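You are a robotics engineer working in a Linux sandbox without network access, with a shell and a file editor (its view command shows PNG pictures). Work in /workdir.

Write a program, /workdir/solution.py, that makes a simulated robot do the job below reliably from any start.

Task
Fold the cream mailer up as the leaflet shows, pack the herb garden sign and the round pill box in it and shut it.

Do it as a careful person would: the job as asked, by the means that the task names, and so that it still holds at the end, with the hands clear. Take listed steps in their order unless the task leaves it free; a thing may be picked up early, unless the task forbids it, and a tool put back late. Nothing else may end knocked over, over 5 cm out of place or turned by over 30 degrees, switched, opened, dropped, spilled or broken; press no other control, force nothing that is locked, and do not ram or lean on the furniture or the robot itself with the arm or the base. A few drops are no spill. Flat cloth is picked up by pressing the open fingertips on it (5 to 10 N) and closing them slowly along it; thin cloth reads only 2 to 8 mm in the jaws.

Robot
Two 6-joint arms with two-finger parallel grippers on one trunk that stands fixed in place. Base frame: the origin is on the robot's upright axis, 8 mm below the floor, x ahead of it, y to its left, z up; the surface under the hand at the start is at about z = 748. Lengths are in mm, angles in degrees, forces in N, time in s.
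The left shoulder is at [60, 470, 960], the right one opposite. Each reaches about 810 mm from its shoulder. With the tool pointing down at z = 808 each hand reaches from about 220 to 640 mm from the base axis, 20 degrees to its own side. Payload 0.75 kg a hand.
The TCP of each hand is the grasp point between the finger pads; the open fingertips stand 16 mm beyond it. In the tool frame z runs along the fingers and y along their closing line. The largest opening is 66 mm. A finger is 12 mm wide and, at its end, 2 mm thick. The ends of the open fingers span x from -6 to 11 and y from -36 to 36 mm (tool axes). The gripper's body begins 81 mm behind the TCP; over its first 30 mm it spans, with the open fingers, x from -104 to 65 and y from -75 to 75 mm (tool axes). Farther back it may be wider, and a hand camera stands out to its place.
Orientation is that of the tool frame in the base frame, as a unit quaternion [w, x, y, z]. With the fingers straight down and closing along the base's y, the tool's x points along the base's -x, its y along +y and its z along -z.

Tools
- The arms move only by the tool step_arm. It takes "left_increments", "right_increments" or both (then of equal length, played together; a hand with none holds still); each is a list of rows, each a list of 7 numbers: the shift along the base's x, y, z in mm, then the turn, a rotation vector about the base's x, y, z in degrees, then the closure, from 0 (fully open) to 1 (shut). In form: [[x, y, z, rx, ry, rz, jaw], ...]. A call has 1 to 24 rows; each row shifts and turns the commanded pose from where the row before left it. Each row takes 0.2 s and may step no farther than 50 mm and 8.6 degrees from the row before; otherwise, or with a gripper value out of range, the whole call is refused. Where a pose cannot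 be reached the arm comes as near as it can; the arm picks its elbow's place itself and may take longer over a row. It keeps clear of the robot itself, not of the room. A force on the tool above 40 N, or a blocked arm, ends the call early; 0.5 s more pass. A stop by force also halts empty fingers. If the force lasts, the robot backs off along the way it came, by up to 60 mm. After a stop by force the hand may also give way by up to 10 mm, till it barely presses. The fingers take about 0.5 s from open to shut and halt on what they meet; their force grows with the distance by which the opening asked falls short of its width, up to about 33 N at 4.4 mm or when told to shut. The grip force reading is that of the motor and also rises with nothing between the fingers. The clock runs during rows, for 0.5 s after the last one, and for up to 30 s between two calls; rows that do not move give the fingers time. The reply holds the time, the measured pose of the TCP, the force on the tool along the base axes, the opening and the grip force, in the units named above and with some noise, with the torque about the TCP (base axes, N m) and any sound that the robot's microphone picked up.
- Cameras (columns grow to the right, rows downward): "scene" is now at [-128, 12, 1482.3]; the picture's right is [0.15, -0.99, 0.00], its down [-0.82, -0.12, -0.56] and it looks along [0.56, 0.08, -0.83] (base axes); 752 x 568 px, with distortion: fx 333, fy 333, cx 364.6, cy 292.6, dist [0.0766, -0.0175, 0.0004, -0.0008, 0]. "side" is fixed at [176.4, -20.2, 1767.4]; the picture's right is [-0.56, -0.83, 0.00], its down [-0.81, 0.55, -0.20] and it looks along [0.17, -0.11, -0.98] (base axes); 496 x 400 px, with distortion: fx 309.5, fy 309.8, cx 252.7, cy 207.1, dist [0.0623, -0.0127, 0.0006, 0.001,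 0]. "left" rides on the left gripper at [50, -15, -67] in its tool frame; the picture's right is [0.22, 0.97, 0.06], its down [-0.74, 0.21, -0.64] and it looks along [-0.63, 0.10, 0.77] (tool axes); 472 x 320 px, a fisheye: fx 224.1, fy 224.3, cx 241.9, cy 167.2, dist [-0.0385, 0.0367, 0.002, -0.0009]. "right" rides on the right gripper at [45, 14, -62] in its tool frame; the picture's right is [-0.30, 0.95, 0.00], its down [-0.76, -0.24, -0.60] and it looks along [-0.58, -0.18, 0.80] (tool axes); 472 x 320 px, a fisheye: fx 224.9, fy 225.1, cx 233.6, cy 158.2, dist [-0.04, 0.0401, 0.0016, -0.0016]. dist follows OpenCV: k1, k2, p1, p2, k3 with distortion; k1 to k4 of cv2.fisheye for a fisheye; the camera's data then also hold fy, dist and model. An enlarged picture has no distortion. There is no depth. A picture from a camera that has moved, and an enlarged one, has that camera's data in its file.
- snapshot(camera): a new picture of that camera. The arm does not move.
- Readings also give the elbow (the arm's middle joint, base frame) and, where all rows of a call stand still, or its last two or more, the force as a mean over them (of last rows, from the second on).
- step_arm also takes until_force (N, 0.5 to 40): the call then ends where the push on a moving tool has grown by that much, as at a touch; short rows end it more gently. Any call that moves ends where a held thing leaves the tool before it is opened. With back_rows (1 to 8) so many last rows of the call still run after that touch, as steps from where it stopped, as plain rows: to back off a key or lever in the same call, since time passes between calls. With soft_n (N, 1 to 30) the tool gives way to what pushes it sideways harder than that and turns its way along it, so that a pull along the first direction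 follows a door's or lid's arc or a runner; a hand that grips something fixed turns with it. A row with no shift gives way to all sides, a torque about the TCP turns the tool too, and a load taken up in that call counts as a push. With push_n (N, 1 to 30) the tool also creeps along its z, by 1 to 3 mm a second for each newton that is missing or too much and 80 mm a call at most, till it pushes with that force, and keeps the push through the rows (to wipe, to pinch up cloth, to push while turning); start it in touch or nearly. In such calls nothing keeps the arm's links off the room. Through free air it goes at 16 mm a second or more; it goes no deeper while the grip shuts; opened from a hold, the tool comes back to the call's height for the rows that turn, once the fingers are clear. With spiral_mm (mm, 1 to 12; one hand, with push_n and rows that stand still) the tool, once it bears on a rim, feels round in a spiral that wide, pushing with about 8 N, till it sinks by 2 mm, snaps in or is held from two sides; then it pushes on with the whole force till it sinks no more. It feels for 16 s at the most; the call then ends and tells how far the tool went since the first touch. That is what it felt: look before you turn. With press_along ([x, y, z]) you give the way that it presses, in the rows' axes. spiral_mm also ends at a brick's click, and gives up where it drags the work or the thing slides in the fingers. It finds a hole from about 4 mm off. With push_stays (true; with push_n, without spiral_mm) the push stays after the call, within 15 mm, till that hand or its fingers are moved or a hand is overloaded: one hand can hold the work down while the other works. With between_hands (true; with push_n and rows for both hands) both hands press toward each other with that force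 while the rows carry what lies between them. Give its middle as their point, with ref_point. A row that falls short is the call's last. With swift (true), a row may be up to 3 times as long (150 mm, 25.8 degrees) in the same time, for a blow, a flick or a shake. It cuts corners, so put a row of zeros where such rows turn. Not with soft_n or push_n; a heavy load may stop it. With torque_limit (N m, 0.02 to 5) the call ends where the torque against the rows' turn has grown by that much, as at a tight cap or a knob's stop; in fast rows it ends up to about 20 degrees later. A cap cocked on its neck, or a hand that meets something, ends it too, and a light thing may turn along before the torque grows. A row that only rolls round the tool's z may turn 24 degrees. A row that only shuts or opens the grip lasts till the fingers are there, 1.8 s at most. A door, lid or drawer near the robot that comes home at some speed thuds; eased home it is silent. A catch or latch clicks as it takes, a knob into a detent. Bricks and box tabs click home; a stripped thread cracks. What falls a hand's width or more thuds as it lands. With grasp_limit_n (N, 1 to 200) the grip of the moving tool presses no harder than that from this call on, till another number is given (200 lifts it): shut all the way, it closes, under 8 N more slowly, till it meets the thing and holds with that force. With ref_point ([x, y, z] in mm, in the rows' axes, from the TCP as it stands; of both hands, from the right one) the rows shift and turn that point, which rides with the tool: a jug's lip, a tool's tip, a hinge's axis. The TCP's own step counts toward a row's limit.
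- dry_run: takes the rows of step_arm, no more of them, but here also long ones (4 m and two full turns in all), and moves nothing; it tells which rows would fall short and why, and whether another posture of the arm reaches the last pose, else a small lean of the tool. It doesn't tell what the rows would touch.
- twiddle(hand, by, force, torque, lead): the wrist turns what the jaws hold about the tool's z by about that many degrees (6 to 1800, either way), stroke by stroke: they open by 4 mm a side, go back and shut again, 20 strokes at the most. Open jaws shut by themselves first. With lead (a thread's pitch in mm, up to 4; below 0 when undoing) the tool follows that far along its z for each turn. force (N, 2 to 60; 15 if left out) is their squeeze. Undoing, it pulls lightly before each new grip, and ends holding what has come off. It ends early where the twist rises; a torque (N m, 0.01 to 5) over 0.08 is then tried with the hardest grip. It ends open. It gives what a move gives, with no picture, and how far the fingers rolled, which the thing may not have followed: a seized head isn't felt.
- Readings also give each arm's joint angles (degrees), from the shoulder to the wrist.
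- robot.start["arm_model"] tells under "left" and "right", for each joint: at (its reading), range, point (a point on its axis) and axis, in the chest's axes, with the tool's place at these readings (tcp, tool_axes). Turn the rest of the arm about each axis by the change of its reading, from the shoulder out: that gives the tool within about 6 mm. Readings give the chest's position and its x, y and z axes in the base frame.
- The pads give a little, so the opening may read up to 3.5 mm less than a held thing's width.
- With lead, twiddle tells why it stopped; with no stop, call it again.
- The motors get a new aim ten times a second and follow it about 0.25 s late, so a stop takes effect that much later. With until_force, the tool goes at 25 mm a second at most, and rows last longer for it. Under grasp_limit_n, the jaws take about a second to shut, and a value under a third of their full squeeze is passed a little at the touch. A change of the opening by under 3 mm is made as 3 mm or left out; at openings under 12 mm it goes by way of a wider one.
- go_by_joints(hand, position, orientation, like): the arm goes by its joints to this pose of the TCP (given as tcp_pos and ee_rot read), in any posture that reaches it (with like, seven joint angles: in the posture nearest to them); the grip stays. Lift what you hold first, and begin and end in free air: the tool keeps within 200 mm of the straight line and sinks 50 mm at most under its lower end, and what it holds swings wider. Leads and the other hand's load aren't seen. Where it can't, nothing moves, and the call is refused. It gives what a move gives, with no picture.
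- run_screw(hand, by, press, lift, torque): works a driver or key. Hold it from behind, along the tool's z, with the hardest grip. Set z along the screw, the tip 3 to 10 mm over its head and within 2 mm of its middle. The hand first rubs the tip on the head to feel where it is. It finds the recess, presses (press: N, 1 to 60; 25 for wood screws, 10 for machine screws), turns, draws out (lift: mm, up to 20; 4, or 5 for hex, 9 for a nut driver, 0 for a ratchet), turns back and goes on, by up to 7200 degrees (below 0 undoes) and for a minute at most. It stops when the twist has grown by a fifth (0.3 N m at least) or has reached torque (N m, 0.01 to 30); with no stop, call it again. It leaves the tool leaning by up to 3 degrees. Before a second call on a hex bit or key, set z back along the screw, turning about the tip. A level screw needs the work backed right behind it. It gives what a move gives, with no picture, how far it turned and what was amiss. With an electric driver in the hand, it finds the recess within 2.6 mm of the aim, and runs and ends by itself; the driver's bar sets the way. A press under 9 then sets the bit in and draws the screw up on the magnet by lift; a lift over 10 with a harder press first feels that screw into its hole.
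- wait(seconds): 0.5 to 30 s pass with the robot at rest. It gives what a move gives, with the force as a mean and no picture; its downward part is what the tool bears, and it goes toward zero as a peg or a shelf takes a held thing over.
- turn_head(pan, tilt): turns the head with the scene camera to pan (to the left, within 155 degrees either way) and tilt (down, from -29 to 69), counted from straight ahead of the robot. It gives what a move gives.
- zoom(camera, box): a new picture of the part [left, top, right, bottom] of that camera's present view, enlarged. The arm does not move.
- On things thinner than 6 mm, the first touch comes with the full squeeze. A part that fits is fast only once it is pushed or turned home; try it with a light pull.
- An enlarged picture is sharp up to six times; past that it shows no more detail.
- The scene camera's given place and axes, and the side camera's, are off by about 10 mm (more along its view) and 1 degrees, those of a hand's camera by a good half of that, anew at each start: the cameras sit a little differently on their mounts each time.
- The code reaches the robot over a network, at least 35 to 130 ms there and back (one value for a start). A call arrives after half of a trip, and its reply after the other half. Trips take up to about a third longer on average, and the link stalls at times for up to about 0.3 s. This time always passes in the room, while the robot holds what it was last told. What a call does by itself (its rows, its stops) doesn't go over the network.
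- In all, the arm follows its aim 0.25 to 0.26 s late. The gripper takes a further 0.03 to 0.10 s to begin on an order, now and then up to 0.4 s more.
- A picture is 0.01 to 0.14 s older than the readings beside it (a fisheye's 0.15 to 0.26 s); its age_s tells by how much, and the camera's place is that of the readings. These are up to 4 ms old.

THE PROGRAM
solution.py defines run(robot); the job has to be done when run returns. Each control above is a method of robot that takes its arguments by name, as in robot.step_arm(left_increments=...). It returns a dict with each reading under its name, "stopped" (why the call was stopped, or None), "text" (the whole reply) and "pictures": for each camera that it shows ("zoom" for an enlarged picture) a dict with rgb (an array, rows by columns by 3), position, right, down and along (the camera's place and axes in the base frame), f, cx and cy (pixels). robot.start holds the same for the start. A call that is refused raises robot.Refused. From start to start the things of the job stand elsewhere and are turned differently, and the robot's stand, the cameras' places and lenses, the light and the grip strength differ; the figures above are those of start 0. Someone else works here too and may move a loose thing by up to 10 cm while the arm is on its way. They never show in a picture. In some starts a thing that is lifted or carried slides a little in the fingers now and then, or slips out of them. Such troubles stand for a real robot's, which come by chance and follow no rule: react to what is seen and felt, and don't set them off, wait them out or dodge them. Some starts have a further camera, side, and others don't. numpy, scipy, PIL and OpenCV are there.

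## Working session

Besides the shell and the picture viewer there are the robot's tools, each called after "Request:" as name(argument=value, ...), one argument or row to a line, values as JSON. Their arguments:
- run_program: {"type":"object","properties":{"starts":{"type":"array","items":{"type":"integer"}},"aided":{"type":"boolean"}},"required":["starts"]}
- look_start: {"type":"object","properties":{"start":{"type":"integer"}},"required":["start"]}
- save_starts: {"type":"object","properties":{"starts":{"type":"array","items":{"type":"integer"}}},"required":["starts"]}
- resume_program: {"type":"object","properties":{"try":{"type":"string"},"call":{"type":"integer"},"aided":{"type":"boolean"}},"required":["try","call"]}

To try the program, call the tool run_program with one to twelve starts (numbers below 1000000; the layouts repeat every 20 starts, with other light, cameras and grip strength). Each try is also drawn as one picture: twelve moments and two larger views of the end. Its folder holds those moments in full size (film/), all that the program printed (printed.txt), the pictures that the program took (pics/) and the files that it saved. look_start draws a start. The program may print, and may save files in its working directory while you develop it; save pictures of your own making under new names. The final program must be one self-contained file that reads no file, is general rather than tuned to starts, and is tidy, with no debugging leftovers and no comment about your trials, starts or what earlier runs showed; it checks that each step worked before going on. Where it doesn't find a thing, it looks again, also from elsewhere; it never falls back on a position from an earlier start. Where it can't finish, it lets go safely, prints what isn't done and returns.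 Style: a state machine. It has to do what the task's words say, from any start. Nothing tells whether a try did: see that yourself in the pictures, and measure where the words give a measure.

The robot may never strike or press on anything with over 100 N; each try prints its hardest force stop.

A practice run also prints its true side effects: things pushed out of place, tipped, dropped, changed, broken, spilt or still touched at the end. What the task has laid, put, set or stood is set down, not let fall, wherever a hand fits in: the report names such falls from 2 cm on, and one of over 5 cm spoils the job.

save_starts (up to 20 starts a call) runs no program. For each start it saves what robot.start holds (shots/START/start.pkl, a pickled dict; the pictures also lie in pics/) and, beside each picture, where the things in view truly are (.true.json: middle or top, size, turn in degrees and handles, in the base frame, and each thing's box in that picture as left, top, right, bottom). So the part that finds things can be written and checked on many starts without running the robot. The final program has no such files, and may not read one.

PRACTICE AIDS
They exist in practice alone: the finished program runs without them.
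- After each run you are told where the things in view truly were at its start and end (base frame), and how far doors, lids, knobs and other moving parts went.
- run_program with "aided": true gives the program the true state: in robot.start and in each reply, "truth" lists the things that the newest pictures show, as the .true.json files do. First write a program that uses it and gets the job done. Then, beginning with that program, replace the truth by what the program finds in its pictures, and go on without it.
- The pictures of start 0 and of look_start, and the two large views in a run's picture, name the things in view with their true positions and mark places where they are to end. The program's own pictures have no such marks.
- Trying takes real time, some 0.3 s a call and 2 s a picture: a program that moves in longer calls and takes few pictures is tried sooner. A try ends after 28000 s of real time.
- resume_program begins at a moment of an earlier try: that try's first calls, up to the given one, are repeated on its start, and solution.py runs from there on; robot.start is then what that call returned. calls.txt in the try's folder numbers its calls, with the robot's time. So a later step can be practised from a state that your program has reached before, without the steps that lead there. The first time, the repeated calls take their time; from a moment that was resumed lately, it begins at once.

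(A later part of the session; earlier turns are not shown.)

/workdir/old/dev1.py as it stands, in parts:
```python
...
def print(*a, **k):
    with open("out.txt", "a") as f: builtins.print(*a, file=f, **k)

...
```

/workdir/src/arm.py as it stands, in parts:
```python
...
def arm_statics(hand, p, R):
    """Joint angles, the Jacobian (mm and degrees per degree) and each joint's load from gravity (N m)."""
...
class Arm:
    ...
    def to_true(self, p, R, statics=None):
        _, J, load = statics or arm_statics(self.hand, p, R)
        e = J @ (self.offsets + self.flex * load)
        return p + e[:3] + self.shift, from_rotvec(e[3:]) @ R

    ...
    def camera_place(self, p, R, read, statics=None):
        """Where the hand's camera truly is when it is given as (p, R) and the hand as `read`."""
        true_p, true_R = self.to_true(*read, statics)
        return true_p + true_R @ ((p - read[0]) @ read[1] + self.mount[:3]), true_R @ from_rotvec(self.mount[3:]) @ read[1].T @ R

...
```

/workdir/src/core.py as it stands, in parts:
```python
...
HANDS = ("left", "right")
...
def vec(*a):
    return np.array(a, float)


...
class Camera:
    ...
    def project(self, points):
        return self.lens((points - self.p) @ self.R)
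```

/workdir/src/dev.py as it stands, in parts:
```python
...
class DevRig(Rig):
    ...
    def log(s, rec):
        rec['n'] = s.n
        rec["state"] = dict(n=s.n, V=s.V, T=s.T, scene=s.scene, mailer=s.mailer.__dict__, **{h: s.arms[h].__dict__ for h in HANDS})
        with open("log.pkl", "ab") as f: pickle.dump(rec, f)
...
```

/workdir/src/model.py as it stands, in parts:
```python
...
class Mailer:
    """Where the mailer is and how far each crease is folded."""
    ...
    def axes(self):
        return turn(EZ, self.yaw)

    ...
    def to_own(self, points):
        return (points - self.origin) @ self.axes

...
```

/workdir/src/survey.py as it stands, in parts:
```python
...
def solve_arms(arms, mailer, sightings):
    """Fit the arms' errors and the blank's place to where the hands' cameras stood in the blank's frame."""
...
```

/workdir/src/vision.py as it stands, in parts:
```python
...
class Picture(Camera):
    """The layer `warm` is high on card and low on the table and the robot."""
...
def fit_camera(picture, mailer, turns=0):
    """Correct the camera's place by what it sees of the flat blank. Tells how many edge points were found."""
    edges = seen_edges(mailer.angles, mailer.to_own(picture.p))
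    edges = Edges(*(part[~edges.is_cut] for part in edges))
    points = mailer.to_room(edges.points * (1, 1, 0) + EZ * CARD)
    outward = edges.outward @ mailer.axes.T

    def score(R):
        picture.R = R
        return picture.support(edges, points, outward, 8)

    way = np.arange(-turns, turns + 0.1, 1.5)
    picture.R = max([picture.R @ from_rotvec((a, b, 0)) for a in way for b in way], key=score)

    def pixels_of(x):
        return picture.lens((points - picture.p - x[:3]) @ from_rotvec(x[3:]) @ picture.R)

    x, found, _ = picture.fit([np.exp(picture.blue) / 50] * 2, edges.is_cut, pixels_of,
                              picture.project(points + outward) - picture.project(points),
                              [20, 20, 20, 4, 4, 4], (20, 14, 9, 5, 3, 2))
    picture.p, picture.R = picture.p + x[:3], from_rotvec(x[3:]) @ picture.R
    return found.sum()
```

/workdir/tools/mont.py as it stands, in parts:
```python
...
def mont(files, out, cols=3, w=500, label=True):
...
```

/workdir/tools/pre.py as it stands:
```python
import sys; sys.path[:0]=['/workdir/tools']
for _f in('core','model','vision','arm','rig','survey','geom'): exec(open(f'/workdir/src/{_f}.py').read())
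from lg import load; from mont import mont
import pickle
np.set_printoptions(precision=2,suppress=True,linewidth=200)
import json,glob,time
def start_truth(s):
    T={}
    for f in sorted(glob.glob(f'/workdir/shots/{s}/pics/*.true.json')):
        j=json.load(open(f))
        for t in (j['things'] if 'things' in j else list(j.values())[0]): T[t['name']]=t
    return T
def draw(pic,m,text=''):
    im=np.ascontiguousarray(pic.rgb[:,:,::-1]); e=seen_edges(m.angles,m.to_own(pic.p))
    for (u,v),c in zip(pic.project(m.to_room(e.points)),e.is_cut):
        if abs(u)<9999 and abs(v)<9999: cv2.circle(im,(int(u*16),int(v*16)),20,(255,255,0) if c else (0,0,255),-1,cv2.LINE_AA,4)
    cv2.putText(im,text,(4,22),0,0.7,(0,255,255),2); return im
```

Request:
run_program(
  starts=[6,7,11,14,18,19],
  aided=true,
)

```text
start 6: the program ran to its end; ended at 43 s after 40 calls; force stops 0; side effects: none; picture: runs/051_start6/film.png
truly, at the start (base frame, mm): cream mailer middle [364.0, 24.0, 747.0], turned -91.0 degrees; herb garden sign middle [541.0, -395.0, 753.0], turned -17.0 degrees; cream mailer inside top [368.0, 24.0, 748.0], turned -91.0 degrees; round pill box middle [308.0, 338.0, 753.0], turned 50.0 degrees; cream mailer left wall top middle [366.0, 177.0, 747.0], turned to 0.0 degrees (shut 90.0, open 0.0); cream mailer left outer wall middle [366.0, 143.0, 747.0], turned to -0.0 degrees (shut 90.0, open 0.0); cream mailer left inner wall middle [367.0, 210.0, 747.0], turned to 0.0 degrees (shut 90.0, open 0.0); cream mailer left back ear middle [449.0, 131.0, 747.0], turned to 0.0 degrees (shut 90.0, open 0.0); cream mailer left front ear middle [283.0, 134.0, 747.0], turned to -0.0 degrees (shut 90.0, open 0.0); cream mailer left lid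 wing middle [533.0, 121.0, 747.0], turned to 0.0 degrees (shut 90.0, open 0.0); cream mailer back wall middle [449.0, 23.0, 747.0], turned to -0.0 degrees (shut 90.0, open 0.0); cream mailer front wall middle [280.0, 25.0, 747.0], turned to 0.0 degrees (shut 90.0, open 0.0); cream mailer lid middle [532.0, 21.0, 747.0], turned to -0.0 degrees (shut 90.0, open 0.0); cream mailer right front ear middle [279.0, -84.0, 747.0], turned to -0.0 degrees (shut 90.0, open 0.0); cream mailer right outer wall middle [362.0, -95.0, 747.0], turned to -0.0 degrees (shut 90.0, open 0.0); cream mailer right wall top middle [362.0, -129.0, 747.0], turned to 0.0 degrees (shut 90.0, open 0.0)
truly, at the end (base frame, mm): cream mailer middle [364.0, 24.0, 747.0], turned -91.0 degrees; herb garden sign middle [541.0, -395.0, 753.0], turned -17.0 degrees; cream mailer inside top [368.0, 24.0, 748.0], turned -91.0 degrees; round pill box middle [308.0, 338.0, 753.0], turned 50.0 degrees; cream mailer left inner wall middle [367.0, 210.0, 747.0], turned to 0.0 degrees (shut 90.0, open 0.0); cream mailer left wall top middle [366.0, 177.0, 747.0], turned to 0.0 degrees (shut 90.0, open 0.0); cream mailer left outer wall middle [366.0, 143.0, 747.0], turned to -0.0 degrees (shut 90.0, open 0.0); cream mailer left front ear middle [283.0, 134.0, 747.0], turned to -0.0 degrees (shut 90.0, open 0.0); cream mailer left back ear middle [449.0, 131.0, 747.0], turned to 0.0 degrees (shut 90.0, open 0.0); cream mailer right inner wall middle [361.0, -162.0, 747.0], turned to 0.0 degrees (shut 90.0, open 0.0); cream mailer front wall middle [280.0, 25.0, 747.0], turned to 0.0 degrees (shut 90.0, open 0.0); cream mailer left lid wing middle [533.0, 121.0, 747.0], turned to 0.0 degrees (shut 90.0, open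 0.0); cream mailer right wall top middle [362.0, -129.0, 747.0], turned to 0.0 degrees (shut 90.0, open 0.0); cream mailer right lid wing middle [530.0, -78.0, 747.0], turned to 0.0 degrees (shut 90.0, open 0.0); cream mailer right back ear middle [446.0, -86.0, 747.0], turned to 0.0 degrees (shut 90.0, open 0.0); cream mailer back wall middle [449.0, 23.0, 747.0], turned to -0.0 degrees (shut 90.0, open 0.0)
truly, parts that move: cream mailer left wall top turns from 90 (shut) to 0 (open) degrees: 0 at the start, 0 to 0 on the way, 0 at the end; cream mailer left outer wall turns from 90 (shut) to 0 (open) degrees: -0 at the start, -0 to -0 on the way, -0 at the end; cream mailer left inner wall turns from 90 (shut) to 0 (open) degrees: 0 at the start, 0 to 0 on the way, 0 at the end; cream mailer left back ear turns from 90 (shut) to 0 (open) degrees: 0 at the start, 0 to 0 on the way, 0 at the end; cream mailer left front ear turns from 90 (shut) to 0 (open) degrees: -0 at the start, -0 to -0 on the way, -0 at the end; cream mailer left lid wing turns from 90 (shut) to 0 (open) degrees: 0 at the start, 0 to 0 on the way, 0 at the end; cream mailer back wall turns from 90 (shut) to 0 (open) degrees: -0 at the start, -0 to -0 on the way, -0 at the end; cream mailer front wall turns from 90 (shut) to 0 (open) degrees: 0 at the start, 0 to 0 on the way, 0 at the end

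start 7: the program crashed; ended at 23 s after 23 calls; force stops 0; side effects: none; picture: runs/051_start7/film.png
truly, at the start (base frame, mm): cream mailer middle [231.0, -102.0, 739.0], turned -90.0 degrees; herb garden sign middle [241.0, -360.0, 745.0], turned 136.0 degrees; cream mailer inside top [235.0, -102.0, 740.0], turned -90.0 degrees; round pill box middle [318.0, 206.0, 746.0], turned 26.0 degrees; cream mailer left back ear middle [314.0, 6.0, 739.0], turned to 0.0 degrees (shut 90.0, open 0.0); cream mailer left outer wall middle [231.0, 17.0, 739.0], turned to -0.0 degrees (shut 90.0, open 0.0); cream mailer right lid wing middle [399.0, -201.0, 739.0], turned to 0.0 degrees (shut 90.0, open 0.0); cream mailer right back ear middle [315.0, -211.0, 739.0], turned to 0.0 degrees (shut 90.0, open 0.0); cream mailer left wall top middle [231.0, 50.0, 739.0], turned to 0.0 degrees (shut 90.0, open 0.0); cream mailer right inner wall middle [232.0, -289.0, 739.0], turned to 0.0 degrees (shut 90.0, open 0.0); cream mailer back wall middle [316.0, -102.0, 739.0], turned to -0.0 degrees (shut 90.0, open 0.0); cream mailer left inner wall middle [231.0, 84.0, 739.0], turned to 0.0 degrees (shut 90.0, open 0.0); cream mailer left lid wing middle [399.0, -3.0, 739.0], turned to 0.0 degrees (shut 90.0, open 0.0); cream mailer right wall top middle [232.0, -255.0, 739.0], turned to 0.0 degrees (shut 90.0, open 0.0); cream mailer left front ear middle [148.0, 6.0, 739.0], turned to -0.0 degrees (shut 90.0, open 0.0); cream mailer lid middle [399.0, -102.0, 739.0], turned to -0.0 degrees (shut 90.0, open 0.0)
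truly, at the end (base frame, mm): cream mailer middle [231.0, -102.0, 739.0], turned -90.0 degrees; herb garden sign middle [241.0, -360.0, 745.0], turned 136.0 degrees; cream mailer inside top [235.0, -102.0, 740.0], turned -90.0 degrees; round pill box middle [318.0, 206.0, 746.0], turned 26.0 degrees; cream mailer right lid wing middle [399.0, -201.0, 739.0], turned to 0.0 degrees (shut 90.0, open 0.0); cream mailer lid middle [399.0, -102.0, 739.0], turned to -0.0 degrees (shut 90.0, open 0.0); cream mailer back wall middle [316.0, -102.0, 739.0], turned to -0.0 degrees (shut 90.0, open 0.0); cream mailer right back ear middle [315.0, -211.0, 739.0], turned to 0.0 degrees (shut 90.0, open 0.0); cream mailer left lid wing middle [399.0, -3.0, 739.0], turned to 0.0 degrees (shut 90.0, open 0.0); cream mailer left back ear middle [314.0, 6.0, 739.0], turned to 0.0 degrees (shut 90.0, open 0.0); cream mailer tuck flap middle [478.0, -102.0, 739.0], turned to -0.0 degrees (shut 90.0, open 0.0); cream mailer left inner wall middle [231.0, 84.0, 739.0], turned to 0.0 degrees (shut 90.0, open 0.0); cream mailer left wall top middle [231.0, 50.0, 739.0], turned to 0.0 degrees (shut 90.0, open 0.0); cream mailer right outer wall middle [232.0, -221.0, 739.0], turned to -0.0 degrees (shut 90.0, open 0.0); cream mailer left outer wall middle [231.0, 17.0, 739.0], turned to -0.0 degrees (shut 90.0, open 0.0); cream mailer right wall top middle [232.0, -255.0, 739.0], turned to 0.0 degrees (shut 90.0, open 0.0)
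truly, parts that move: cream mailer left back ear turns from 90 (shut) to 0 (open) degrees: 0 at the start, 0 to 0 on the way, 0 at the end; cream mailer left outer wall turns from 90 (shut) to 0 (open) degrees: -0 at the start, -0 to -0 on the way, -0 at the end; cream mailer right lid wing turns from 90 (shut) to 0 (open) degrees: 0 at the start, 0 to 0 on the way, 0 at the end; cream mailer right back ear turns from 90 (shut) to 0 (open) degrees: 0 at the start, 0 to 0 on the way, 0 at the end; cream mailer left wall top turns from 90 (shut) to 0 (open) degrees: 0 at the start, 0 to 0 on the way, 0 at the end; cream mailer right inner wall turns from 90 (shut) to 0 (open) degrees: 0 at the start, 0 to 0 on the way, 0 at the end; cream mailer back wall turns from 90 (shut) to 0 (open) degrees: -0 at the start, -0 to -0 on the way, -0 at the end; cream mailer left inner wall turns from 90 (shut) to 0 (open) degrees: 0 at the start, 0 to 0 on the way, 0 at the end
Traceback (most recent call last):
  File "solution.py", line 1252, in run
    t0=time.process_time(); calibrate(g,eyes,m); g.note(time.process_time()-t0,g.T['cream mailer'])
                            ~~~~~~~~~^^^^^^^^^^
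  File "solution.py", line 727, in calibrate
    raise Trouble("the hands' pictures of the blank disagree")
<run_path>.Trouble: the hands' pictures of the blank disagree

start 11: the program ran to its end; ended at 41 s after 40 calls; force stops 0; side effects: none; picture: runs/051_start11/film.png
truly, at the start (base frame, mm): cream mailer middle [382.0, -139.0, 750.0], turned -119.0 degrees; herb garden sign middle [352.0, -384.0, 756.0], turned -61.0 degrees; cream mailer inside top [385.0, -141.0, 752.0], turned -119.0 degrees; round pill box middle [359.0, 175.0, 758.0], turned -25.0 degrees; cream mailer left front ear middle [362.0, -4.0, 750.0], turned to -0.0 degrees (shut 90.0, open 0.0); cream mailer left wall top middle [457.0, -6.0, 750.0], turned to 0.0 degrees (shut 90.0, open 0.0); cream mailer left outer wall middle [440.0, -35.0, 750.0], turned to -0.0 degrees (shut 90.0, open 0.0); cream mailer left inner wall middle [473.0, 23.0, 750.0], turned to 0.0 degrees (shut 90.0, open 0.0); cream mailer front wall middle [308.0, -98.0, 750.0], turned to 0.0 degrees (shut 90.0, open 0.0); cream mailer right inner wall middle [291.0, -301.0, 750.0], turned to 0.0 degrees (shut 90.0, open 0.0); cream mailer right wall top middle [307.0, -272.0, 750.0], turned to 0.0 degrees (shut 90.0, open 0.0); cream mailer right outer wall middle [324.0, -243.0, 750.0], turned to -0.0 degrees (shut 90.0, open 0.0); cream mailer right back ear middle [401.0, -274.0, 750.0], turned to 0.0 degrees (shut 90.0, open 0.0); cream mailer left back ear middle [508.0, -85.0, 750.0], turned to 0.0 degrees (shut 90.0, open 0.0); cream mailer right front ear middle [256.0, -193.0, 750.0], turned to -0.0 degrees (shut 90.0, open 0.0); cream mailer right lid wing middle [480.0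, -308.0, 750.0], turned to 0.0 degrees (shut 90.0, open 0.0)
truly, at the end (base frame, mm): cream mailer middle [382.0, -139.0, 750.0], turned -119.0 degrees; herb garden sign middle [352.0, -384.0, 756.0], turned -61.0 degrees; cream mailer inside top [385.0, -141.0, 752.0], turned -119.0 degrees; round pill box middle [359.0, 175.0, 758.0], turned -25.0 degrees; cream mailer right inner wall middle [291.0, -301.0, 750.0], turned to 0.0 degrees (shut 90.0, open 0.0); cream mailer right wall top middle [307.0, -272.0, 750.0], turned to 0.0 degrees (shut 90.0, open 0.0); cream mailer right back ear middle [401.0, -274.0, 750.0], turned to 0.0 degrees (shut 90.0, open 0.0); cream mailer right outer wall middle [324.0, -243.0, 750.0], turned to -0.0 degrees (shut 90.0, open 0.0); cream mailer right lid wing middle [480.0, -308.0, 750.0], turned to 0.0 degrees (shut 90.0, open 0.0); cream mailer left front ear middle [362.0, -4.0, 750.0], turned to -0.0 degrees (shut 90.0, open 0.0); cream mailer left inner wall middle [473.0, 23.0, 750.0], turned to 0.0 degrees (shut 90.0, open 0.0); cream mailer left wall top middle [457.0, -6.0, 750.0], turned to 0.0 degrees (shut 90.0, open 0.0); cream mailer right front ear middle [256.0, -193.0, 750.0], turned to -0.0 degrees (shut 90.0, open 0.0); cream mailer left outer wall middle [440.0, -35.0, 750.0], turned to -0.0 degrees (shut 90.0, open 0.0); cream mailer back wall middle [456.0, -180.0, 750.0], turned to -0.0 degrees (shut 90.0, open 0.0); cream mailer lid middle [528.0, -221.0, 750.0], turned to -0.0 degrees (shut 90.0, open 0.0)
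truly, parts that move: cream mailer left front ear turns from 90 (shut) to 0 (open) degrees: -0 at the start, -0 to -0 on the way, -0 at the end; cream mailer left wall top turns from 90 (shut) to 0 (open) degrees: 0 at the start, 0 to 0 on the way, 0 at the end; cream mailer left outer wall turns from 90 (shut) to 0 (open) degrees: -0 at the start, -0 to -0 on the way, -0 at the end; cream mailer left inner wall turns from 90 (shut) to 0 (open) degrees: 0 at the start, 0 to 0 on the way, 0 at the end; cream mailer front wall turns from 90 (shut) to 0 (open) degrees: 0 at the start, 0 to 0 on the way, 0 at the end; cream mailer right inner wall turns from 90 (shut) to 0 (open) degrees: 0 at the start, 0 to 0 on the way, 0 at the end; cream mailer right wall top turns from 90 (shut) to 0 (open) degrees: 0 at the start, 0 to 0 on the way, 0 at the end; cream mailer right outer wall turns from 90 (shut) to 0 (open) degrees: -0 at the start, -0 to -0 on the way, -0 at the end

start 14: the program ran to its end; ended at 42 s after 40 calls; force stops 0; side effects: none; picture: runs/051_start14/film.png
truly, at the start (base frame, mm): cream mailer middle [339.0, 142.0, 734.0], turned -93.0 degrees; herb garden sign middle [334.0, -219.0, 740.0], turned -175.0 degrees; cream mailer inside top [343.0, 142.0, 735.0], turned -93.0 degrees; round pill box middle [245.0, 439.0, 741.0], turned 33.0 degrees; cream mailer left inner wall middle [348.0, 328.0, 734.0], turned to 0.0 degrees (shut 90.0, open 0.0); cream mailer left wall top middle [347.0, 295.0, 734.0], turned to 0.0 degrees (shut 90.0, open 0.0); cream mailer left outer wall middle [345.0, 261.0, 734.0], turned to -0.0 degrees (shut 90.0, open 0.0); cream mailer right inner wall middle [330.0, -43.0, 734.0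], turned to 0.0 degrees (shut 90.0, open 0.0); cream mailer right wall top middle [332.0, -10.0, 734.0], turned to 0.0 degrees (shut 90.0, open 0.0); cream mailer right outer wall middle [333.0, 24.0, 734.0], turned to -0.0 degrees (shut 90.0, open 0.0); cream mailer left back ear middle [427.0, 247.0, 734.0], turned to 0.0 degrees (shut 90.0, open 0.0); cream mailer right front ear middle [251.0, 38.0, 734.0], turned to -0.0 degrees (shut 90.0, open 0.0); cream mailer left front ear middle [261.0, 255.0, 734.0], turned to -0.0 degrees (shut 90.0, open 0.0); cream mailer right back ear middle [417.0, 30.0, 734.0], turned to 0.0 degrees (shut 90.0, open 0.0); cream mailer left lid wing middle [512.0, 234.0, 734.0], turned to 0.0 degrees (shut 90.0, open 0.0); cream mailer front wall middle [255.0, 147.0, 734.0], turned to 0.0 degrees (shut 90.0, open 0.0)
truly, at the end (base frame, mm): cream mailer middle [339.0, 142.0, 734.0], turned -93.0 degrees; herb garden sign middle [334.0, -219.0, 740.0], turned -175.0 degrees; cream mailer inside top [343.0, 142.0, 735.0], turned -93.0 degrees; round pill box middle [245.0, 439.0, 741.0], turned 33.0 degrees; cream mailer left inner wall middle [348.0, 328.0, 734.0], turned to 0.0 degrees (shut 90.0, open 0.0); cream mailer left wall top middle [347.0, 295.0, 734.0], turned to 0.0 degrees (shut 90.0, open 0.0); cream mailer right inner wall middle [330.0, -43.0, 734.0], turned to 0.0 degrees (shut 90.0, open 0.0); cream mailer left front ear middle [261.0, 255.0, 734.0], turned to -0.0 degrees (shut 90.0, open 0.0); cream mailer left outer wall middle [345.0, 261.0, 734.0], turned to -0.0 degrees (shut 90.0, open 0.0); cream mailer right wall top middle [332.0, -10.0, 734.0], turned to 0.0 degrees (shut 90.0, open 0.0); cream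 mailer right outer wall middle [333.0, 24.0, 734.0], turned to -0.0 degrees (shut 90.0, open 0.0); cream mailer left back ear middle [427.0, 247.0, 734.0], turned to 0.0 degrees (shut 90.0, open 0.0); cream mailer right back ear middle [417.0, 30.0, 734.0], turned to 0.0 degrees (shut 90.0, open 0.0); cream mailer right front ear middle [251.0, 38.0, 734.0], turned to -0.0 degrees (shut 90.0, open 0.0); cream mailer front wall middle [255.0, 147.0, 734.0], turned to 0.0 degrees (shut 90.0, open 0.0); cream mailer right lid wing middle [502.0, 35.0, 734.0], turned to 0.0 degrees (shut 90.0, open 0.0)
truly, parts that move: cream mailer left inner wall turns from 90 (shut) to 0 (open) degrees: 0 at the start, 0 to 0 on the way, 0 at the end; cream mailer left wall top turns from 90 (shut) to 0 (open) degrees: 0 at the start, 0 to 0 on the way, 0 at the end; cream mailer left outer wall turns from 90 (shut) to 0 (open) degrees: -0 at the start, -0 to -0 on the way, -0 at the end; cream mailer right inner wall turns from 90 (shut) to 0 (open) degrees: 0 at the start, 0 to 0 on the way, 0 at the end; cream mailer right wall top turns from 90 (shut) to 0 (open) degrees: 0 at the start, 0 to 0 on the way, 0 at the end; cream mailer right outer wall turns from 90 (shut) to 0 (open) degrees: -0 at the start, -0 to -0 on the way, -0 at the end; cream mailer left back ear turns from 90 (shut) to 0 (open) degrees: 0 at the start, 0 to 0 on the way, 0 at the end; cream mailer right front ear turns from 90 (shut) to 0 (open) degrees: -0 at the start, -0 to -0 on the way, -0 at the end

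start 18: the program ran to its end; ended at 45 s after 40 calls; force stops 0; side effects: none; picture: runs/051_start18/film.png
truly, at the start (base frame, mm): cream mailer middle [324.0, 131.0, 735.0], turned -40.0 degrees; herb garden sign middle [312.0, -209.0, 742.0], turned 13.0 degrees; cream mailer inside top [326.0, 134.0, 736.0], turned -40.0 degrees; round pill box middle [326.0, 382.0, 742.0], turned -167.0 degrees; cream mailer left lid wing middle [355.0, 324.0, 735.0], turned to 0.0 degrees (shut 90.0, open 0.0); cream mailer lid middle [431.0, 260.0, 735.0], turned to -0.0 degrees (shut 90.0, open 0.0); cream mailer left back ear middle [293.0, 265.0, 735.0], turned to 0.0 degrees (shut 90.0, open 0.0); cream mailer front wall middle [270.0, 66.0, 735.0], turned to 0.0 degrees (shut 90.0, open 0.0); cream mailer right front ear middle [354.0, -2.0, 735.0], turned to -0.0 degrees (shut 90.0, open 0.0); cream mailer back wall middle [378.0, 196.0, 735.0], turned to -0.0 degrees (shut 90.0, open 0.0); cream mailer tuck flap middle [481.0, 321.0, 735.0], turned to -0.0 degrees (shut 90.0, open 0.0); cream mailer right outer wall middle [415.0, 55.0, 735.0], turned to -0.0 degrees (shut 90.0, open 0.0); cream mailer left outer wall middle [232.0, 207.0, 735.0], turned to -0.0 degrees (shut 90.0, open 0.0); cream mailer right wall top middle [441.0, 33.0, 735.0], turned to 0.0 degrees (shut 90.0, open 0.0); cream mailer left front ear middle [187.0, 137.0, 735.0], turned to -0.0 degrees (shut 90.0, open 0.0); cream mailer left wall top middle [206.0, 229.0, 735.0], turned to 0.0 degrees (shut 90.0, open 0.0)
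truly, at the end (base frame, mm): cream mailer middle [324.0, 131.0, 735.0], turned -40.0 degrees; herb garden sign middle [312.0, -209.0, 742.0], turned 13.0 degrees; cream mailer inside top [326.0, 134.0, 736.0], turned -40.0 degrees; round pill box middle [326.0, 382.0, 742.0], turned -167.0 degrees; cream mailer left lid wing middle [355.0, 324.0, 735.0], turned to 0.0 degrees (shut 90.0, open 0.0); cream mailer left back ear middle [293.0, 265.0, 735.0], turned to 0.0 degrees (shut 90.0, open 0.0); cream mailer lid middle [431.0, 260.0, 735.0], turned to -0.0 degrees (shut 90.0, open 0.0); cream mailer tuck flap middle [481.0, 321.0, 735.0], turned to -0.0 degrees (shut 90.0, open 0.0); cream mailer left wall top middle [206.0, 229.0, 735.0], turned to 0.0 degrees (shut 90.0, open 0.0); cream mailer left inner wall middle [181.0, 250.0, 735.0], turned to 0.0 degrees (shut 90.0, open 0.0); cream mailer back wall middle [378.0, 196.0, 735.0], turned to -0.0 degrees (shut 90.0, open 0.0); cream mailer left outer wall middle [232.0, 207.0, 735.0], turned to -0.0 degrees (shut 90.0, open 0.0); cream mailer right front ear middle [354.0, -2.0, 735.0], turned to -0.0 degrees (shut 90.0, open 0.0); cream mailer right lid wing middle [507.0, 196.0, 735.0], turned to 0.0 degrees (shut 90.0, open 0.0); cream mailer right inner wall middle [467.0, 12.0, 735.0], turned to 0.0 degrees (shut 90.0, open 0.0); cream mailer right wall top middle [441.0, 33.0, 735.0], turned to 0.0 degrees (shut 90.0, open 0.0)
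truly, parts that move: cream mailer left lid wing turns from 90 (shut) to 0 (open) degrees: 0 at the start, 0 to 0 on the way, 0 at the end; cream mailer lid turns from 90 (shut) to 0 (open) degrees: -0 at the start, -0 to -0 on the way, -0 at the end; cream mailer left back ear turns from 90 (shut) to 0 (open) degrees: 0 at the start, 0 to 0 on the way, 0 at the end; cream mailer front wall turns from 90 (shut) to 0 (open) degrees: 0 at the start, 0 to 0 on the way, 0 at the end; cream mailer right front ear turns from 90 (shut) to 0 (open) degrees: -0 at the start, -0 to -0 on the way, -0 at the end; cream mailer back wall turns from 90 (shut) to 0 (open) degrees: -0 at the start, -0 to -0 on the way, -0 at the end; cream mailer tuck flap turns from 90 (shut) to 0 (open) degrees: -0 at the start, -0 to -0 on the way, -0 at the end; cream mailer right outer wall turns from 90 (shut) to 0 (open) degrees: -0 at the start, -0 to -0 on the way, -0 at the end

start 19: the program ran to its end; ended at 41 s after 40 calls; force stops 0; side effects: none; picture: runs/051_start19/film.png
truly, at the start (base frame, mm): cream mailer middle [261.0, -113.0, 732.0], turned -94.0 degrees; herb garden sign middle [289.0, -440.0, 738.0], turned 104.0 degrees; cream mailer inside top [265.0, -113.0, 734.0], turned -94.0 degrees; round pill box middle [362.0, 179.0, 739.0], turned -169.0 degrees; cream mailer right lid wing middle [421.0, -223.0, 732.0], turned to 0.0 degrees (shut 90.0, open 0.0); cream mailer right back ear middle [336.0, -227.0, 732.0], turned to 0.0 degrees (shut 90.0, open 0.0); cream mailer left wall top middle [271.0, 40.0, 732.0], turned to 0.0 degrees (shut 90.0, open 0.0); cream mailer left outer wall middle [269.0, 6.0, 732.0], turned to -0.0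 degrees (shut 90.0, open 0.0); cream mailer left inner wall middle [273.0, 73.0, 732.0], turned to 0.0 degrees (shut 90.0, open 0.0); cream mailer right inner wall middle [248.0, -298.0, 732.0], turned to 0.0 degrees (shut 90.0, open 0.0); cream mailer left back ear middle [351.0, -10.0, 732.0], turned to 0.0 degrees (shut 90.0, open 0.0); cream mailer right wall top middle [250.0, -265.0, 732.0], turned to 0.0 degrees (shut 90.0, open 0.0); cream mailer left front ear middle [185.0, 1.0, 732.0], turned to -0.0 degrees (shut 90.0, open 0.0); cream mailer right outer wall middle [253.0, -231.0, 732.0], turned to -0.0 degrees (shut 90.0, open 0.0); cream mailer back wall middle [345.0, -118.0, 732.0], turned to -0.0 degrees (shut 90.0, open 0.0); cream mailer left lid wing middle [435.0, -25.0, 732.0], turned to 0.0 degrees (shut 90.0, open 0.0)
truly, at the end (base frame, mm): cream mailer middle [261.0, -113.0, 732.0], turned -94.0 degrees; herb garden sign middle [351.0, -428.0, 738.0], turned 111.0 degrees; cream mailer inside top [265.0, -113.0, 734.0], turned -94.0 degrees; round pill box middle [362.0, 179.0, 739.0], turned -169.0 degrees; cream mailer left inner wall middle [273.0, 73.0, 732.0], turned to 0.0 degrees (shut 90.0, open 0.0); cream mailer right inner wall middle [248.0, -298.0, 732.0], turned to 0.0 degrees (shut 90.0, open 0.0); cream mailer left wall top middle [271.0, 40.0, 732.0], turned to 0.0 degrees (shut 90.0, open 0.0); cream mailer right wall top middle [250.0, -265.0, 732.0], turned to 0.0 degrees (shut 90.0, open 0.0); cream mailer left back ear middle [351.0, -10.0, 732.0], turned to 0.0 degrees (shut 90.0, open 0.0); cream mailer left outer wall middle [269.0, 6.0, 732.0], turned to -0.0 degrees (shut 90.0, open 0.0); cream mailer right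 outer wall middle [253.0, -231.0, 732.0], turned to -0.0 degrees (shut 90.0, open 0.0); cream mailer right back ear middle [336.0, -227.0, 732.0], turned to 0.0 degrees (shut 90.0, open 0.0); cream mailer left lid wing middle [435.0, -25.0, 732.0], turned to 0.0 degrees (shut 90.0, open 0.0); cream mailer left front ear middle [185.0, 1.0, 732.0], turned to -0.0 degrees (shut 90.0, open 0.0); cream mailer right front ear middle [170.0, -216.0, 732.0], turned to -0.0 degrees (shut 90.0, open 0.0); cream mailer right lid wing middle [421.0, -223.0, 732.0], turned to 0.0 degrees (shut 90.0, open 0.0)
truly, parts that move: cream mailer right lid wing turns from 90 (shut) to 0 (open) degrees: 0 at the start, 0 to 0 on the way, 0 at the end; cream mailer right back ear turns from 90 (shut) to 0 (open) degrees: 0 at the start, 0 to 0 on the way, 0 at the end; cream mailer left wall top turns from 90 (shut) to 0 (open) degrees: 0 at the start, 0 to 0 on the way, 0 at the end; cream mailer left outer wall turns from 90 (shut) to 0 (open) degrees: -0 at the start, -0 to -0 on the way, -0 at the end; cream mailer left inner wall turns from 90 (shut) to 0 (open) degrees: 0 at the start, 0 to 0 on the way, 0 at the end; cream mailer right inner wall turns from 90 (shut) to 0 (open) degrees: 0 at the start, 0 to 0 on the way, 0 at the end; cream mailer left back ear turns from 90 (shut) to 0 (open) degrees: 0 at the start, 0 to 0 on the way, 0 at the end; cream mailer right wall top turns from 90 (shut) to 0 (open) degrees: 0 at the start, 0 to 0 on the way, 0 at the end
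```

```bash
cd /workdir; for d in $(ls -d runs/* | tail -6); do echo $d; tail -3 $d/printed.txt; done; cat $(ls -d runs/* | tail -1)/out.txt | cut -c1-200
```

```text
runs/051_start11
runs/051_start14
runs/051_start18
runs/051_start19
runs/051_start6
runs/051_start7
  File "solution.py", line 727, in calibrate
    raise Trouble("the hands' pictures of the blank disagree")
<run_path>.Trouble: the hands' pictures of the blank disagree
    . 4 0.49 [224.7 -92.1 742. ] -0.71
    . 5 198 [-12.1  11.    1.9]
    . 7 l 243
    . 8 r 180
    . 8 [ 230.8 -103.5  740.5] 0.01 [0.  0.  0.  0.1 0.  0. ] 0.09
    . 10 l 114
    . 11 r 144
    . 11 [ 233.2 -108.4  738.4] 0.23 [0.  0.1 0.  0.1 0.1 0.2] 0.25
    . 13 l 163
    . 14 r 138
    . 14 [ 230.8 -107.4  735.3] -0.09 [0.2 0.1 0.2 0.2 0.3 0.3] 0.46
    . 16 l 79
    . 17 r 131
    . 17 [ 231.2 -102.3  733.5] -0.36 [0.4 0.3 0.2 0.3 0.5 0.2] 1.11
    . 19 l 114
    . 20 r 68
    . 20 [ 233.9 -100.8  731.1] -0.09 [0.4 0.2 0.3 0.7 0.7 0.3] 1.52
    . 22 l 142
    . 23 r 120
    . 23 [ 232.5 -105.5  736.7] 0.1 [1.  1.6 2.4 0.9 1.4 0.6] 7.37
```

```bash
cd /workdir && for d in runs/051*; do echo $d $(stat -c '%w' $d/log.pkl | cut -c12-19) $(stat -c '%y' $d/log.pkl | cut -c12-19) $(grep '\] ' $d/out.txt | grep -v name| tail -1) $(grep name $d/out.txt | cut -c1-14); done
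cat > tools/lg.py <<'E'
import pickle,glob
def load(run):
    run=str(run)
    if '.' in run: a,b=run.split('.'); d=f'/workdir/runs/{int(a):03d}_start{b}'
    else: d=glob.glob(f'/workdir/runs/{int(run):03d}_*')[0] if run.isdigit() else f'/workdir/runs/{run}'
    out=[]
    with open(d+'/log.pkl','rb') as f:
        while True:
            try: out.append(pickle.load(f))
            except (EOFError,pickle.UnpicklingError): break
    return out
E
cat > tmp/t4.py <<'E'
exec(open('/workdir/tools/pre.py').read())
def armof(r,h): A=Arm.__new__(Arm); A.__dict__.update(r['state'][h]); return A
def mailerof(r): m=Mailer((0,0,0)); m.__dict__.update(r['state']['mailer']); return m
ims=[]
for r in load('51.7'):
    for h,p in (r.get('pictures') or {}).items():
        if h in HANDS:
            a=armof(r,h); m=mailerof(r); pic=Picture(p); pic.p,pic.R=a.camera_place(pic.p,pic.R,a.read); p0=pic.p
            n=fit_camera(pic,m,9 if r['n']<15 else 3); ims.append(draw(pic,m,f"{r['n']} {n} {pic.p-p0}"))
mont(ims,'/workdir/tmp/m.png',4,380)
E
python3 tmp/t4.py; cat >> tools/pre.py <<'E'
def armof(r,h): A=Arm.__new__(Arm); A.__dict__.update(r['state'][h]); return A
def mailerof(r): m=Mailer((0,0,0)); m.__dict__.update(r['state']['mailer']); return m
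E
```

```text
runs/051_start11 03:50:16 03:50:56 . 35 [ 382.6 -140.4 749.1] -29.58 [0.4 0.5 0.4 0.3 0.3 0.4] 1.49 . 35 1.67
runs/051_start14 03:50:16 03:50:56 . 35 [331.8 145.6 733.4] -2.7 [0.4 0.4 0.5 0.5 0.4 0.4] 1.26 . 35 1.66
runs/051_start18 03:50:32 03:51:11 . 35 [326. 133.5 732.5] 50.75 [0.7 0.7 0.6 0.5 0.4 0.5] 1.63 . 35 1.62
runs/051_start19 03:50:17 03:50:56 . 35 [ 260.2 -113.2 730.7] -3.97 [0.6 0.4 0.4 0.8 0.8 0.6] 2.42 . 35 1.66
runs/051_start6 03:50:16 03:50:56 . 35 [366.7 24. 744.7] -0.49 [0.3 0.5 0.4 0.5 0.4 0.3] 1.48 . 35 1.67
runs/051_start7 03:50:31 03:50:52 . 23 [ 232.5 -105.5 736.7] 0.1 [1. 1.6 2.4 0.9 1.4 0.6] 7.37
```

View /workdir/tmp/m.png

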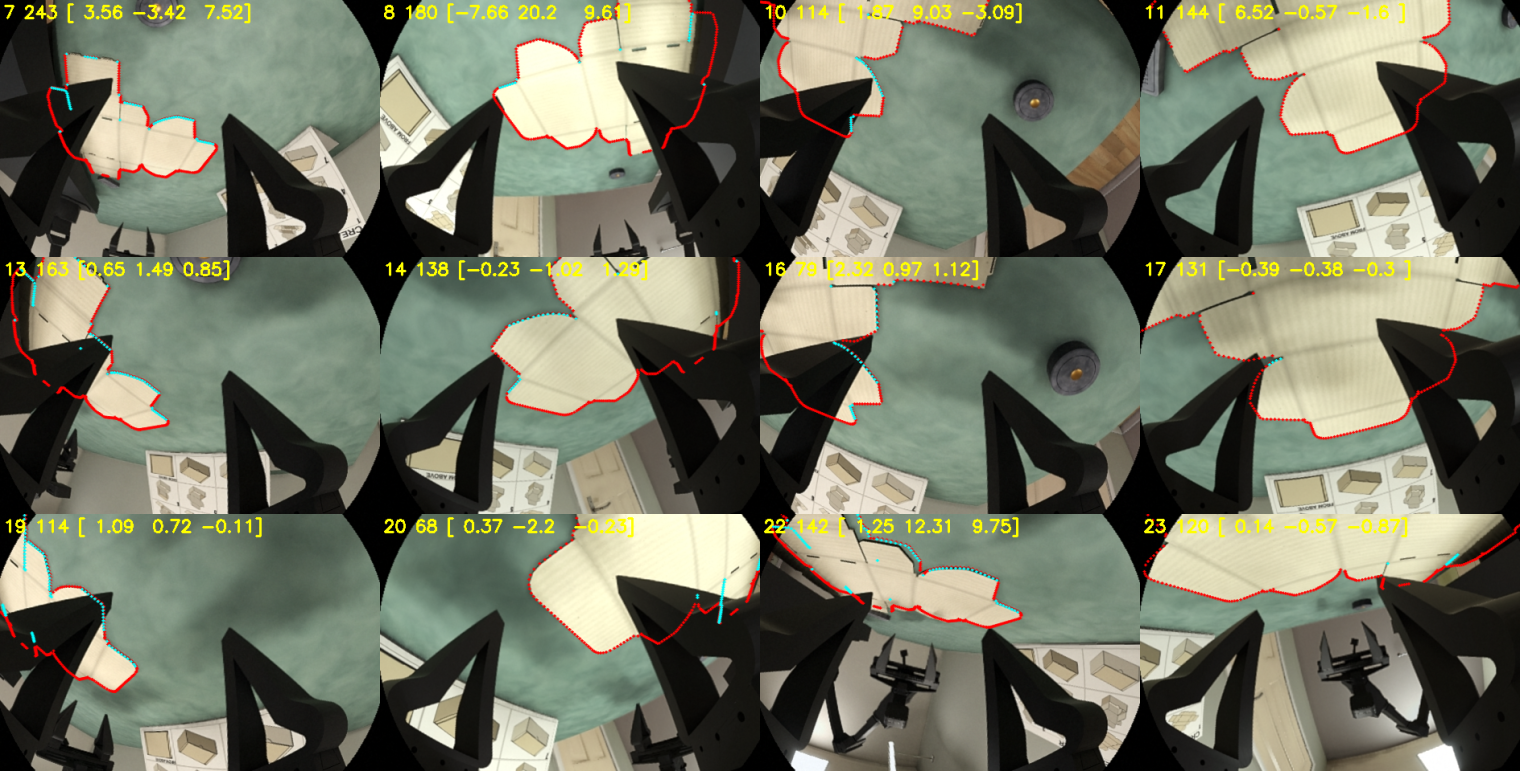

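```bash
cd /workdir && python3 - <<'E'
s=open('src/vision.py').read()
s=s.replace("[20, 20, 20, 4, 4, 4], (20, 14, 9, 5, 3, 2))","np.repeat([2 + 2 * turns, 1 + turns / 3], 3), np.geomspace(6 + 1.5 * turns, 2, 6))")
open('src/vision.py','w').write(s)
E
cat > tmp/t5.py <<'E'
exec(open('/workdir/tools/pre.py').read())
np.set_printoptions(precision=1)
OUT={}
for run in ('51.6','51.7','51.11','51.14','51.18','51.19'):
    L=load(run); S=[]; arms=None; P=[]
    for r in L:
        if r['tag']=='items': break
        for h,p in (r.get('pictures') or {}).items():
            if h not in HANDS: continue
            if arms is None: arms={k:armof(r,k) for k in HANDS}; m=mailerof(r)
            a=arms[h]; a.read=r['state'][h]['read']; pic=Picture(p); given=(pic.p,pic.R,a.read,arm_statics(h,*a.read)); pic.p,pic.R=a.camera_place(*given); p0=pic.p
            n=fit_camera(pic,m,(9,4.5,1.5,0)[min(3,len(S)//2)])
            S.append((a,given,m.to_own(pic.p),m.axes.T@pic.R)); P.append((h,p,given))
            if run=='51.7' and h=='left': print(r['n'],n,pic.p-p0,given[3][2],given[3][0])
            if h=='right': e=solve_arms(list(arms.values()),m,S)
    print(run,m.origin,np.sqrt((e.reshape(-1,6)**2).mean(0)),round(abs(e).max(),1))
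    for a in arms.values(): print('   ',a.mount,a.offsets,a.shift,a.flex)
    OUT[run]=({h:a.__dict__ for h,a in arms.items()},m.__dict__,P,[(a.hand,*r) for a,*r in S])
pickle.dump(OUT,open('tmp/cal2.pkl','wb'))
E
python3 tmp/t5.py
```

```text
51.6 [366.4  24.1 744.3] [0.3 0.5 0.4 0.6 0.4 0.3] 1.8
    [-5.3  4.3  1.7 -0.5 -0.5  0. ] [ 1.5 -0.5  0.5 -3.3 -0.4  0.7] [ 0.3 -1.   0.3] [-0.   0.1  0.   0.5  0.4  0. ]
    [ 9.2  3.3 -7.9 -0.9 -0.5  0.2] [ 1.3  0.2 -0.4 -2.2 -1.6  2.3] [-0.3  1.  -0.3] [-0.  -0.   0.   1.3 -0.2 -0. ]
7 242 [ 3.6 -3.4  7.5] [0.  5.2 3.1 0.1 0.1 0. ] [-39.5  10.2 107.   -9.3  56.1  55.8]
10 114 [ 1.8  8.9 -3.1] [ 0.   6.1  3.   0.   0.1 -0. ] [-51.8  20.4 100.   -8.1  53.4 -47.8]
13 163 [0.7 1.4 0.8] [ 0.   5.6  2.6  0.2  0.1 -0. ] [-37.4  19.  114.1 -27.7  39.   42.7]
16 80 [ 1.8  0.5 -0.3] [ 0.   6.4  2.7 -0.   0.2 -0. ] [-54.9  28.3 101.8  -1.8  41.3 -44.5]
19 112 [ 0.4 -0.   1.4] [ 0.   8.3  3.2  0.2  0.  -0. ] [-34.9  50.8  59.8 -16.7  70.1  40.4]
22 188 [1.8 0.3 0.3] [ 0.   6.4  2.4  0.3 -0.4 -0. ] [-36.9  31.4 110.4 -85.2  39.3 124.8]
51.7 [ 234.1 -102.6  732.8] [0.3 0.2 0.2 0.5 0.5 0.2] 1.0
    [-5.6  4.3  0.4 -0.4 -0.8  0.1] [-0.3  0.8 -0.9  0.  -2.4  1.1] [ 0.  -0.9  0.3] [-0.  -0.   0.4  1.1  0.3  0. ]
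    [-5.9  3.1  0.   0.2 -0.6 -0. ] [ 0.7  1.  -0.8 -1.9 -0.9  0.9] [-0.   0.9 -0.3] [-0.  -0.   0.2  1.5  0.   0. ]
51.11 [ 382.8 -139.9  747.7] [0.3 0.3 0.3 0.2 0.3 0.3] 1.0
    [ 0.1  4.2  1.6 -0.1  0.3 -0.1] [-0.6  0.  -0.5  0.7 -0.7  0.3] [ 0.  -1.1 -1. ] [-0.  -0.   0.1  1.   0.  -0. ]
    [  7.9   5.3 -10.3  -0.2  -0.5  -0.1] [ 0.4  0.4 -0.5 -1.6  0.1  0.1] [-0.   1.1  1. ] [ 0.  -0.   0.1  1.3  0.  -0. ]
51.14 [333.9 142.9 739.2] [0.7 0.8 0.6 0.9 0.5 1.3] 3.8
    [-6.   7.  -4.2 -0.8 -1.6 -0.5] [-0.6  3.4 -3.5  0.4  2.4 -1.6] [-0.2 -0.9 -0.1] [-0.  -0.2  0.4  1.6 -0.   0.2]
    [-1.3  1.5 -1.2 -0.1 -0.  -0.3] [-0.6 -1.5  0.3  3.4  1.9 -3.8] [0.2 0.9 0.2] [0.  0.1 0.1 1.2 0.2 0. ]
51.18 [325.1 134.  732.4] [0.5 0.5 0.3 0.4 0.3 0.4] 1.3
    [-4.   3.3  7.8  0.1  0.3 -0.1] [-0.4  1.4 -1.   2.8  0.4  0.4] [ 0.1 -1.   0.4] [ 0.  -0.1  0.2  1.3  0.1 -0. ]
    [ 3.3  4.1 -4.5 -0.4  0.  -0. ] [ 1.1  0.6 -0.7 -1.6 -1.7  1.5] [-0.1  1.  -0.4] [ 0.  -0.1  0.2  0.9  0.2 -0. ]
51.19 [ 261.2 -114.   728.2] [0.6 0.4 0.8 0.8 0.7 0.4] 2.0
    [-9.3 -1.5  2.7 -0.5 -0.1 -0.2] [ 0.4  2.2 -0.1 -1.2 -0.3 -3.8] [ 0.1 -1.5  0.5] [ 0.  -0.3 -0.1  0.5  0.7  0. ]
    [ 7.1 -7.5 -0.9 -0.2 -0.1  0.1] [ 0.3  0.4 -0.3 -1.6 -0.2 -0.2] [-0.1  1.5 -0.5] [0.  0.  0.1 1.  0.2 0. ]
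```

```bash
cd /workdir && cat > tmp/t6.py <<'E'
exec(open('/workdir/tools/pre.py').read())
OUT=pickle.load(open('tmp/cal2.pkl','rb')); ims=[]; D=[]
for run,(A,m,P,S) in OUT.items():
    for h in HANDS:
        a=Arm.__new__(Arm); a.__dict__.update(A[h]); Q=[(p,g) for k,p,g in P if k==h]
        pic=Picture(dict(Q[0][0],rgb=np.mean([p['rgb'] for p,g in Q],0).astype(np.uint8))); g=Q[0][1]
        p,R=a.camera_place(*g); tp,tR=a.to_true(*g[2]); pic.p,pic.R=(p-tp)@tR,tR.T@R; D.append((run,h,pic.__dict__))
        print(run,h,pic.p,pic.R[:,2])
        if run not in('51.6','51.18','51.11'): continue
        for s in (1,-1):
            c=np.int32(pic.project(vec(5,s*33,6)))-30
            im=cv2.resize((255*(pic.rgb[c[1]:c[1]+60,c[0]:c[0]+60,::-1]/255.)**.55).astype(np.uint8),None,fx=6,fy=6,interpolation=cv2.INTER_CUBIC)
            for q in ((9,33,16),(-1,33,16),(9,35.5,16),(-1,35.5,16),(13.2,33,1),(-6.5,33,1),(13.2,41,1)):
                cv2.circle(im,tuple(np.int32((pic.project(vec(q[0],q[1]*s,q[2]))-c+.5)*6)),2,(0,0,255) if q[1]==33 else (255,255,0),-1)
            ims.append(im)
mont(ims,'/workdir/tmp/m.png',4,360); pickle.dump(D,open('tmp/fing.pkl','wb'))
E
python3 tmp/t6.py
```

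```text
51.6 left [ 50.65  -6.8  -63.1 ] [-0.57  0.21  0.79]
51.6 right [ 54.68  20.66 -71.98] [-0.55 -0.18  0.81]
51.7 left [ 50.33  -6.41 -65.55] [-0.58  0.22  0.78]
51.7 right [ 43.56  19.22 -66.14] [-0.65 -0.1   0.76]
51.11 left [ 57.33  -6.33 -64.59] [-0.55  0.12  0.83]
51.11 right [ 57.35  18.05 -74.46] [-0.6  -0.1   0.79]
51.14 left [ 44.98 -10.79 -69.41] [-0.64  0.15  0.75]
51.14 right [ 46.48   8.72 -65.56] [-0.58 -0.08  0.81]
51.18 left [ 51.01  -5.95 -56.4 ] [-0.62  0.16  0.77]
51.18 right [ 52.93  19.02 -68.5 ] [-0.53 -0.1   0.84]
51.19 left [ 43.03 -19.35 -57.75] [-0.58  0.16  0.8 ]
51.19 right [ 58.47   1.56 -62.47] [-0.61 -0.18  0.77]
```

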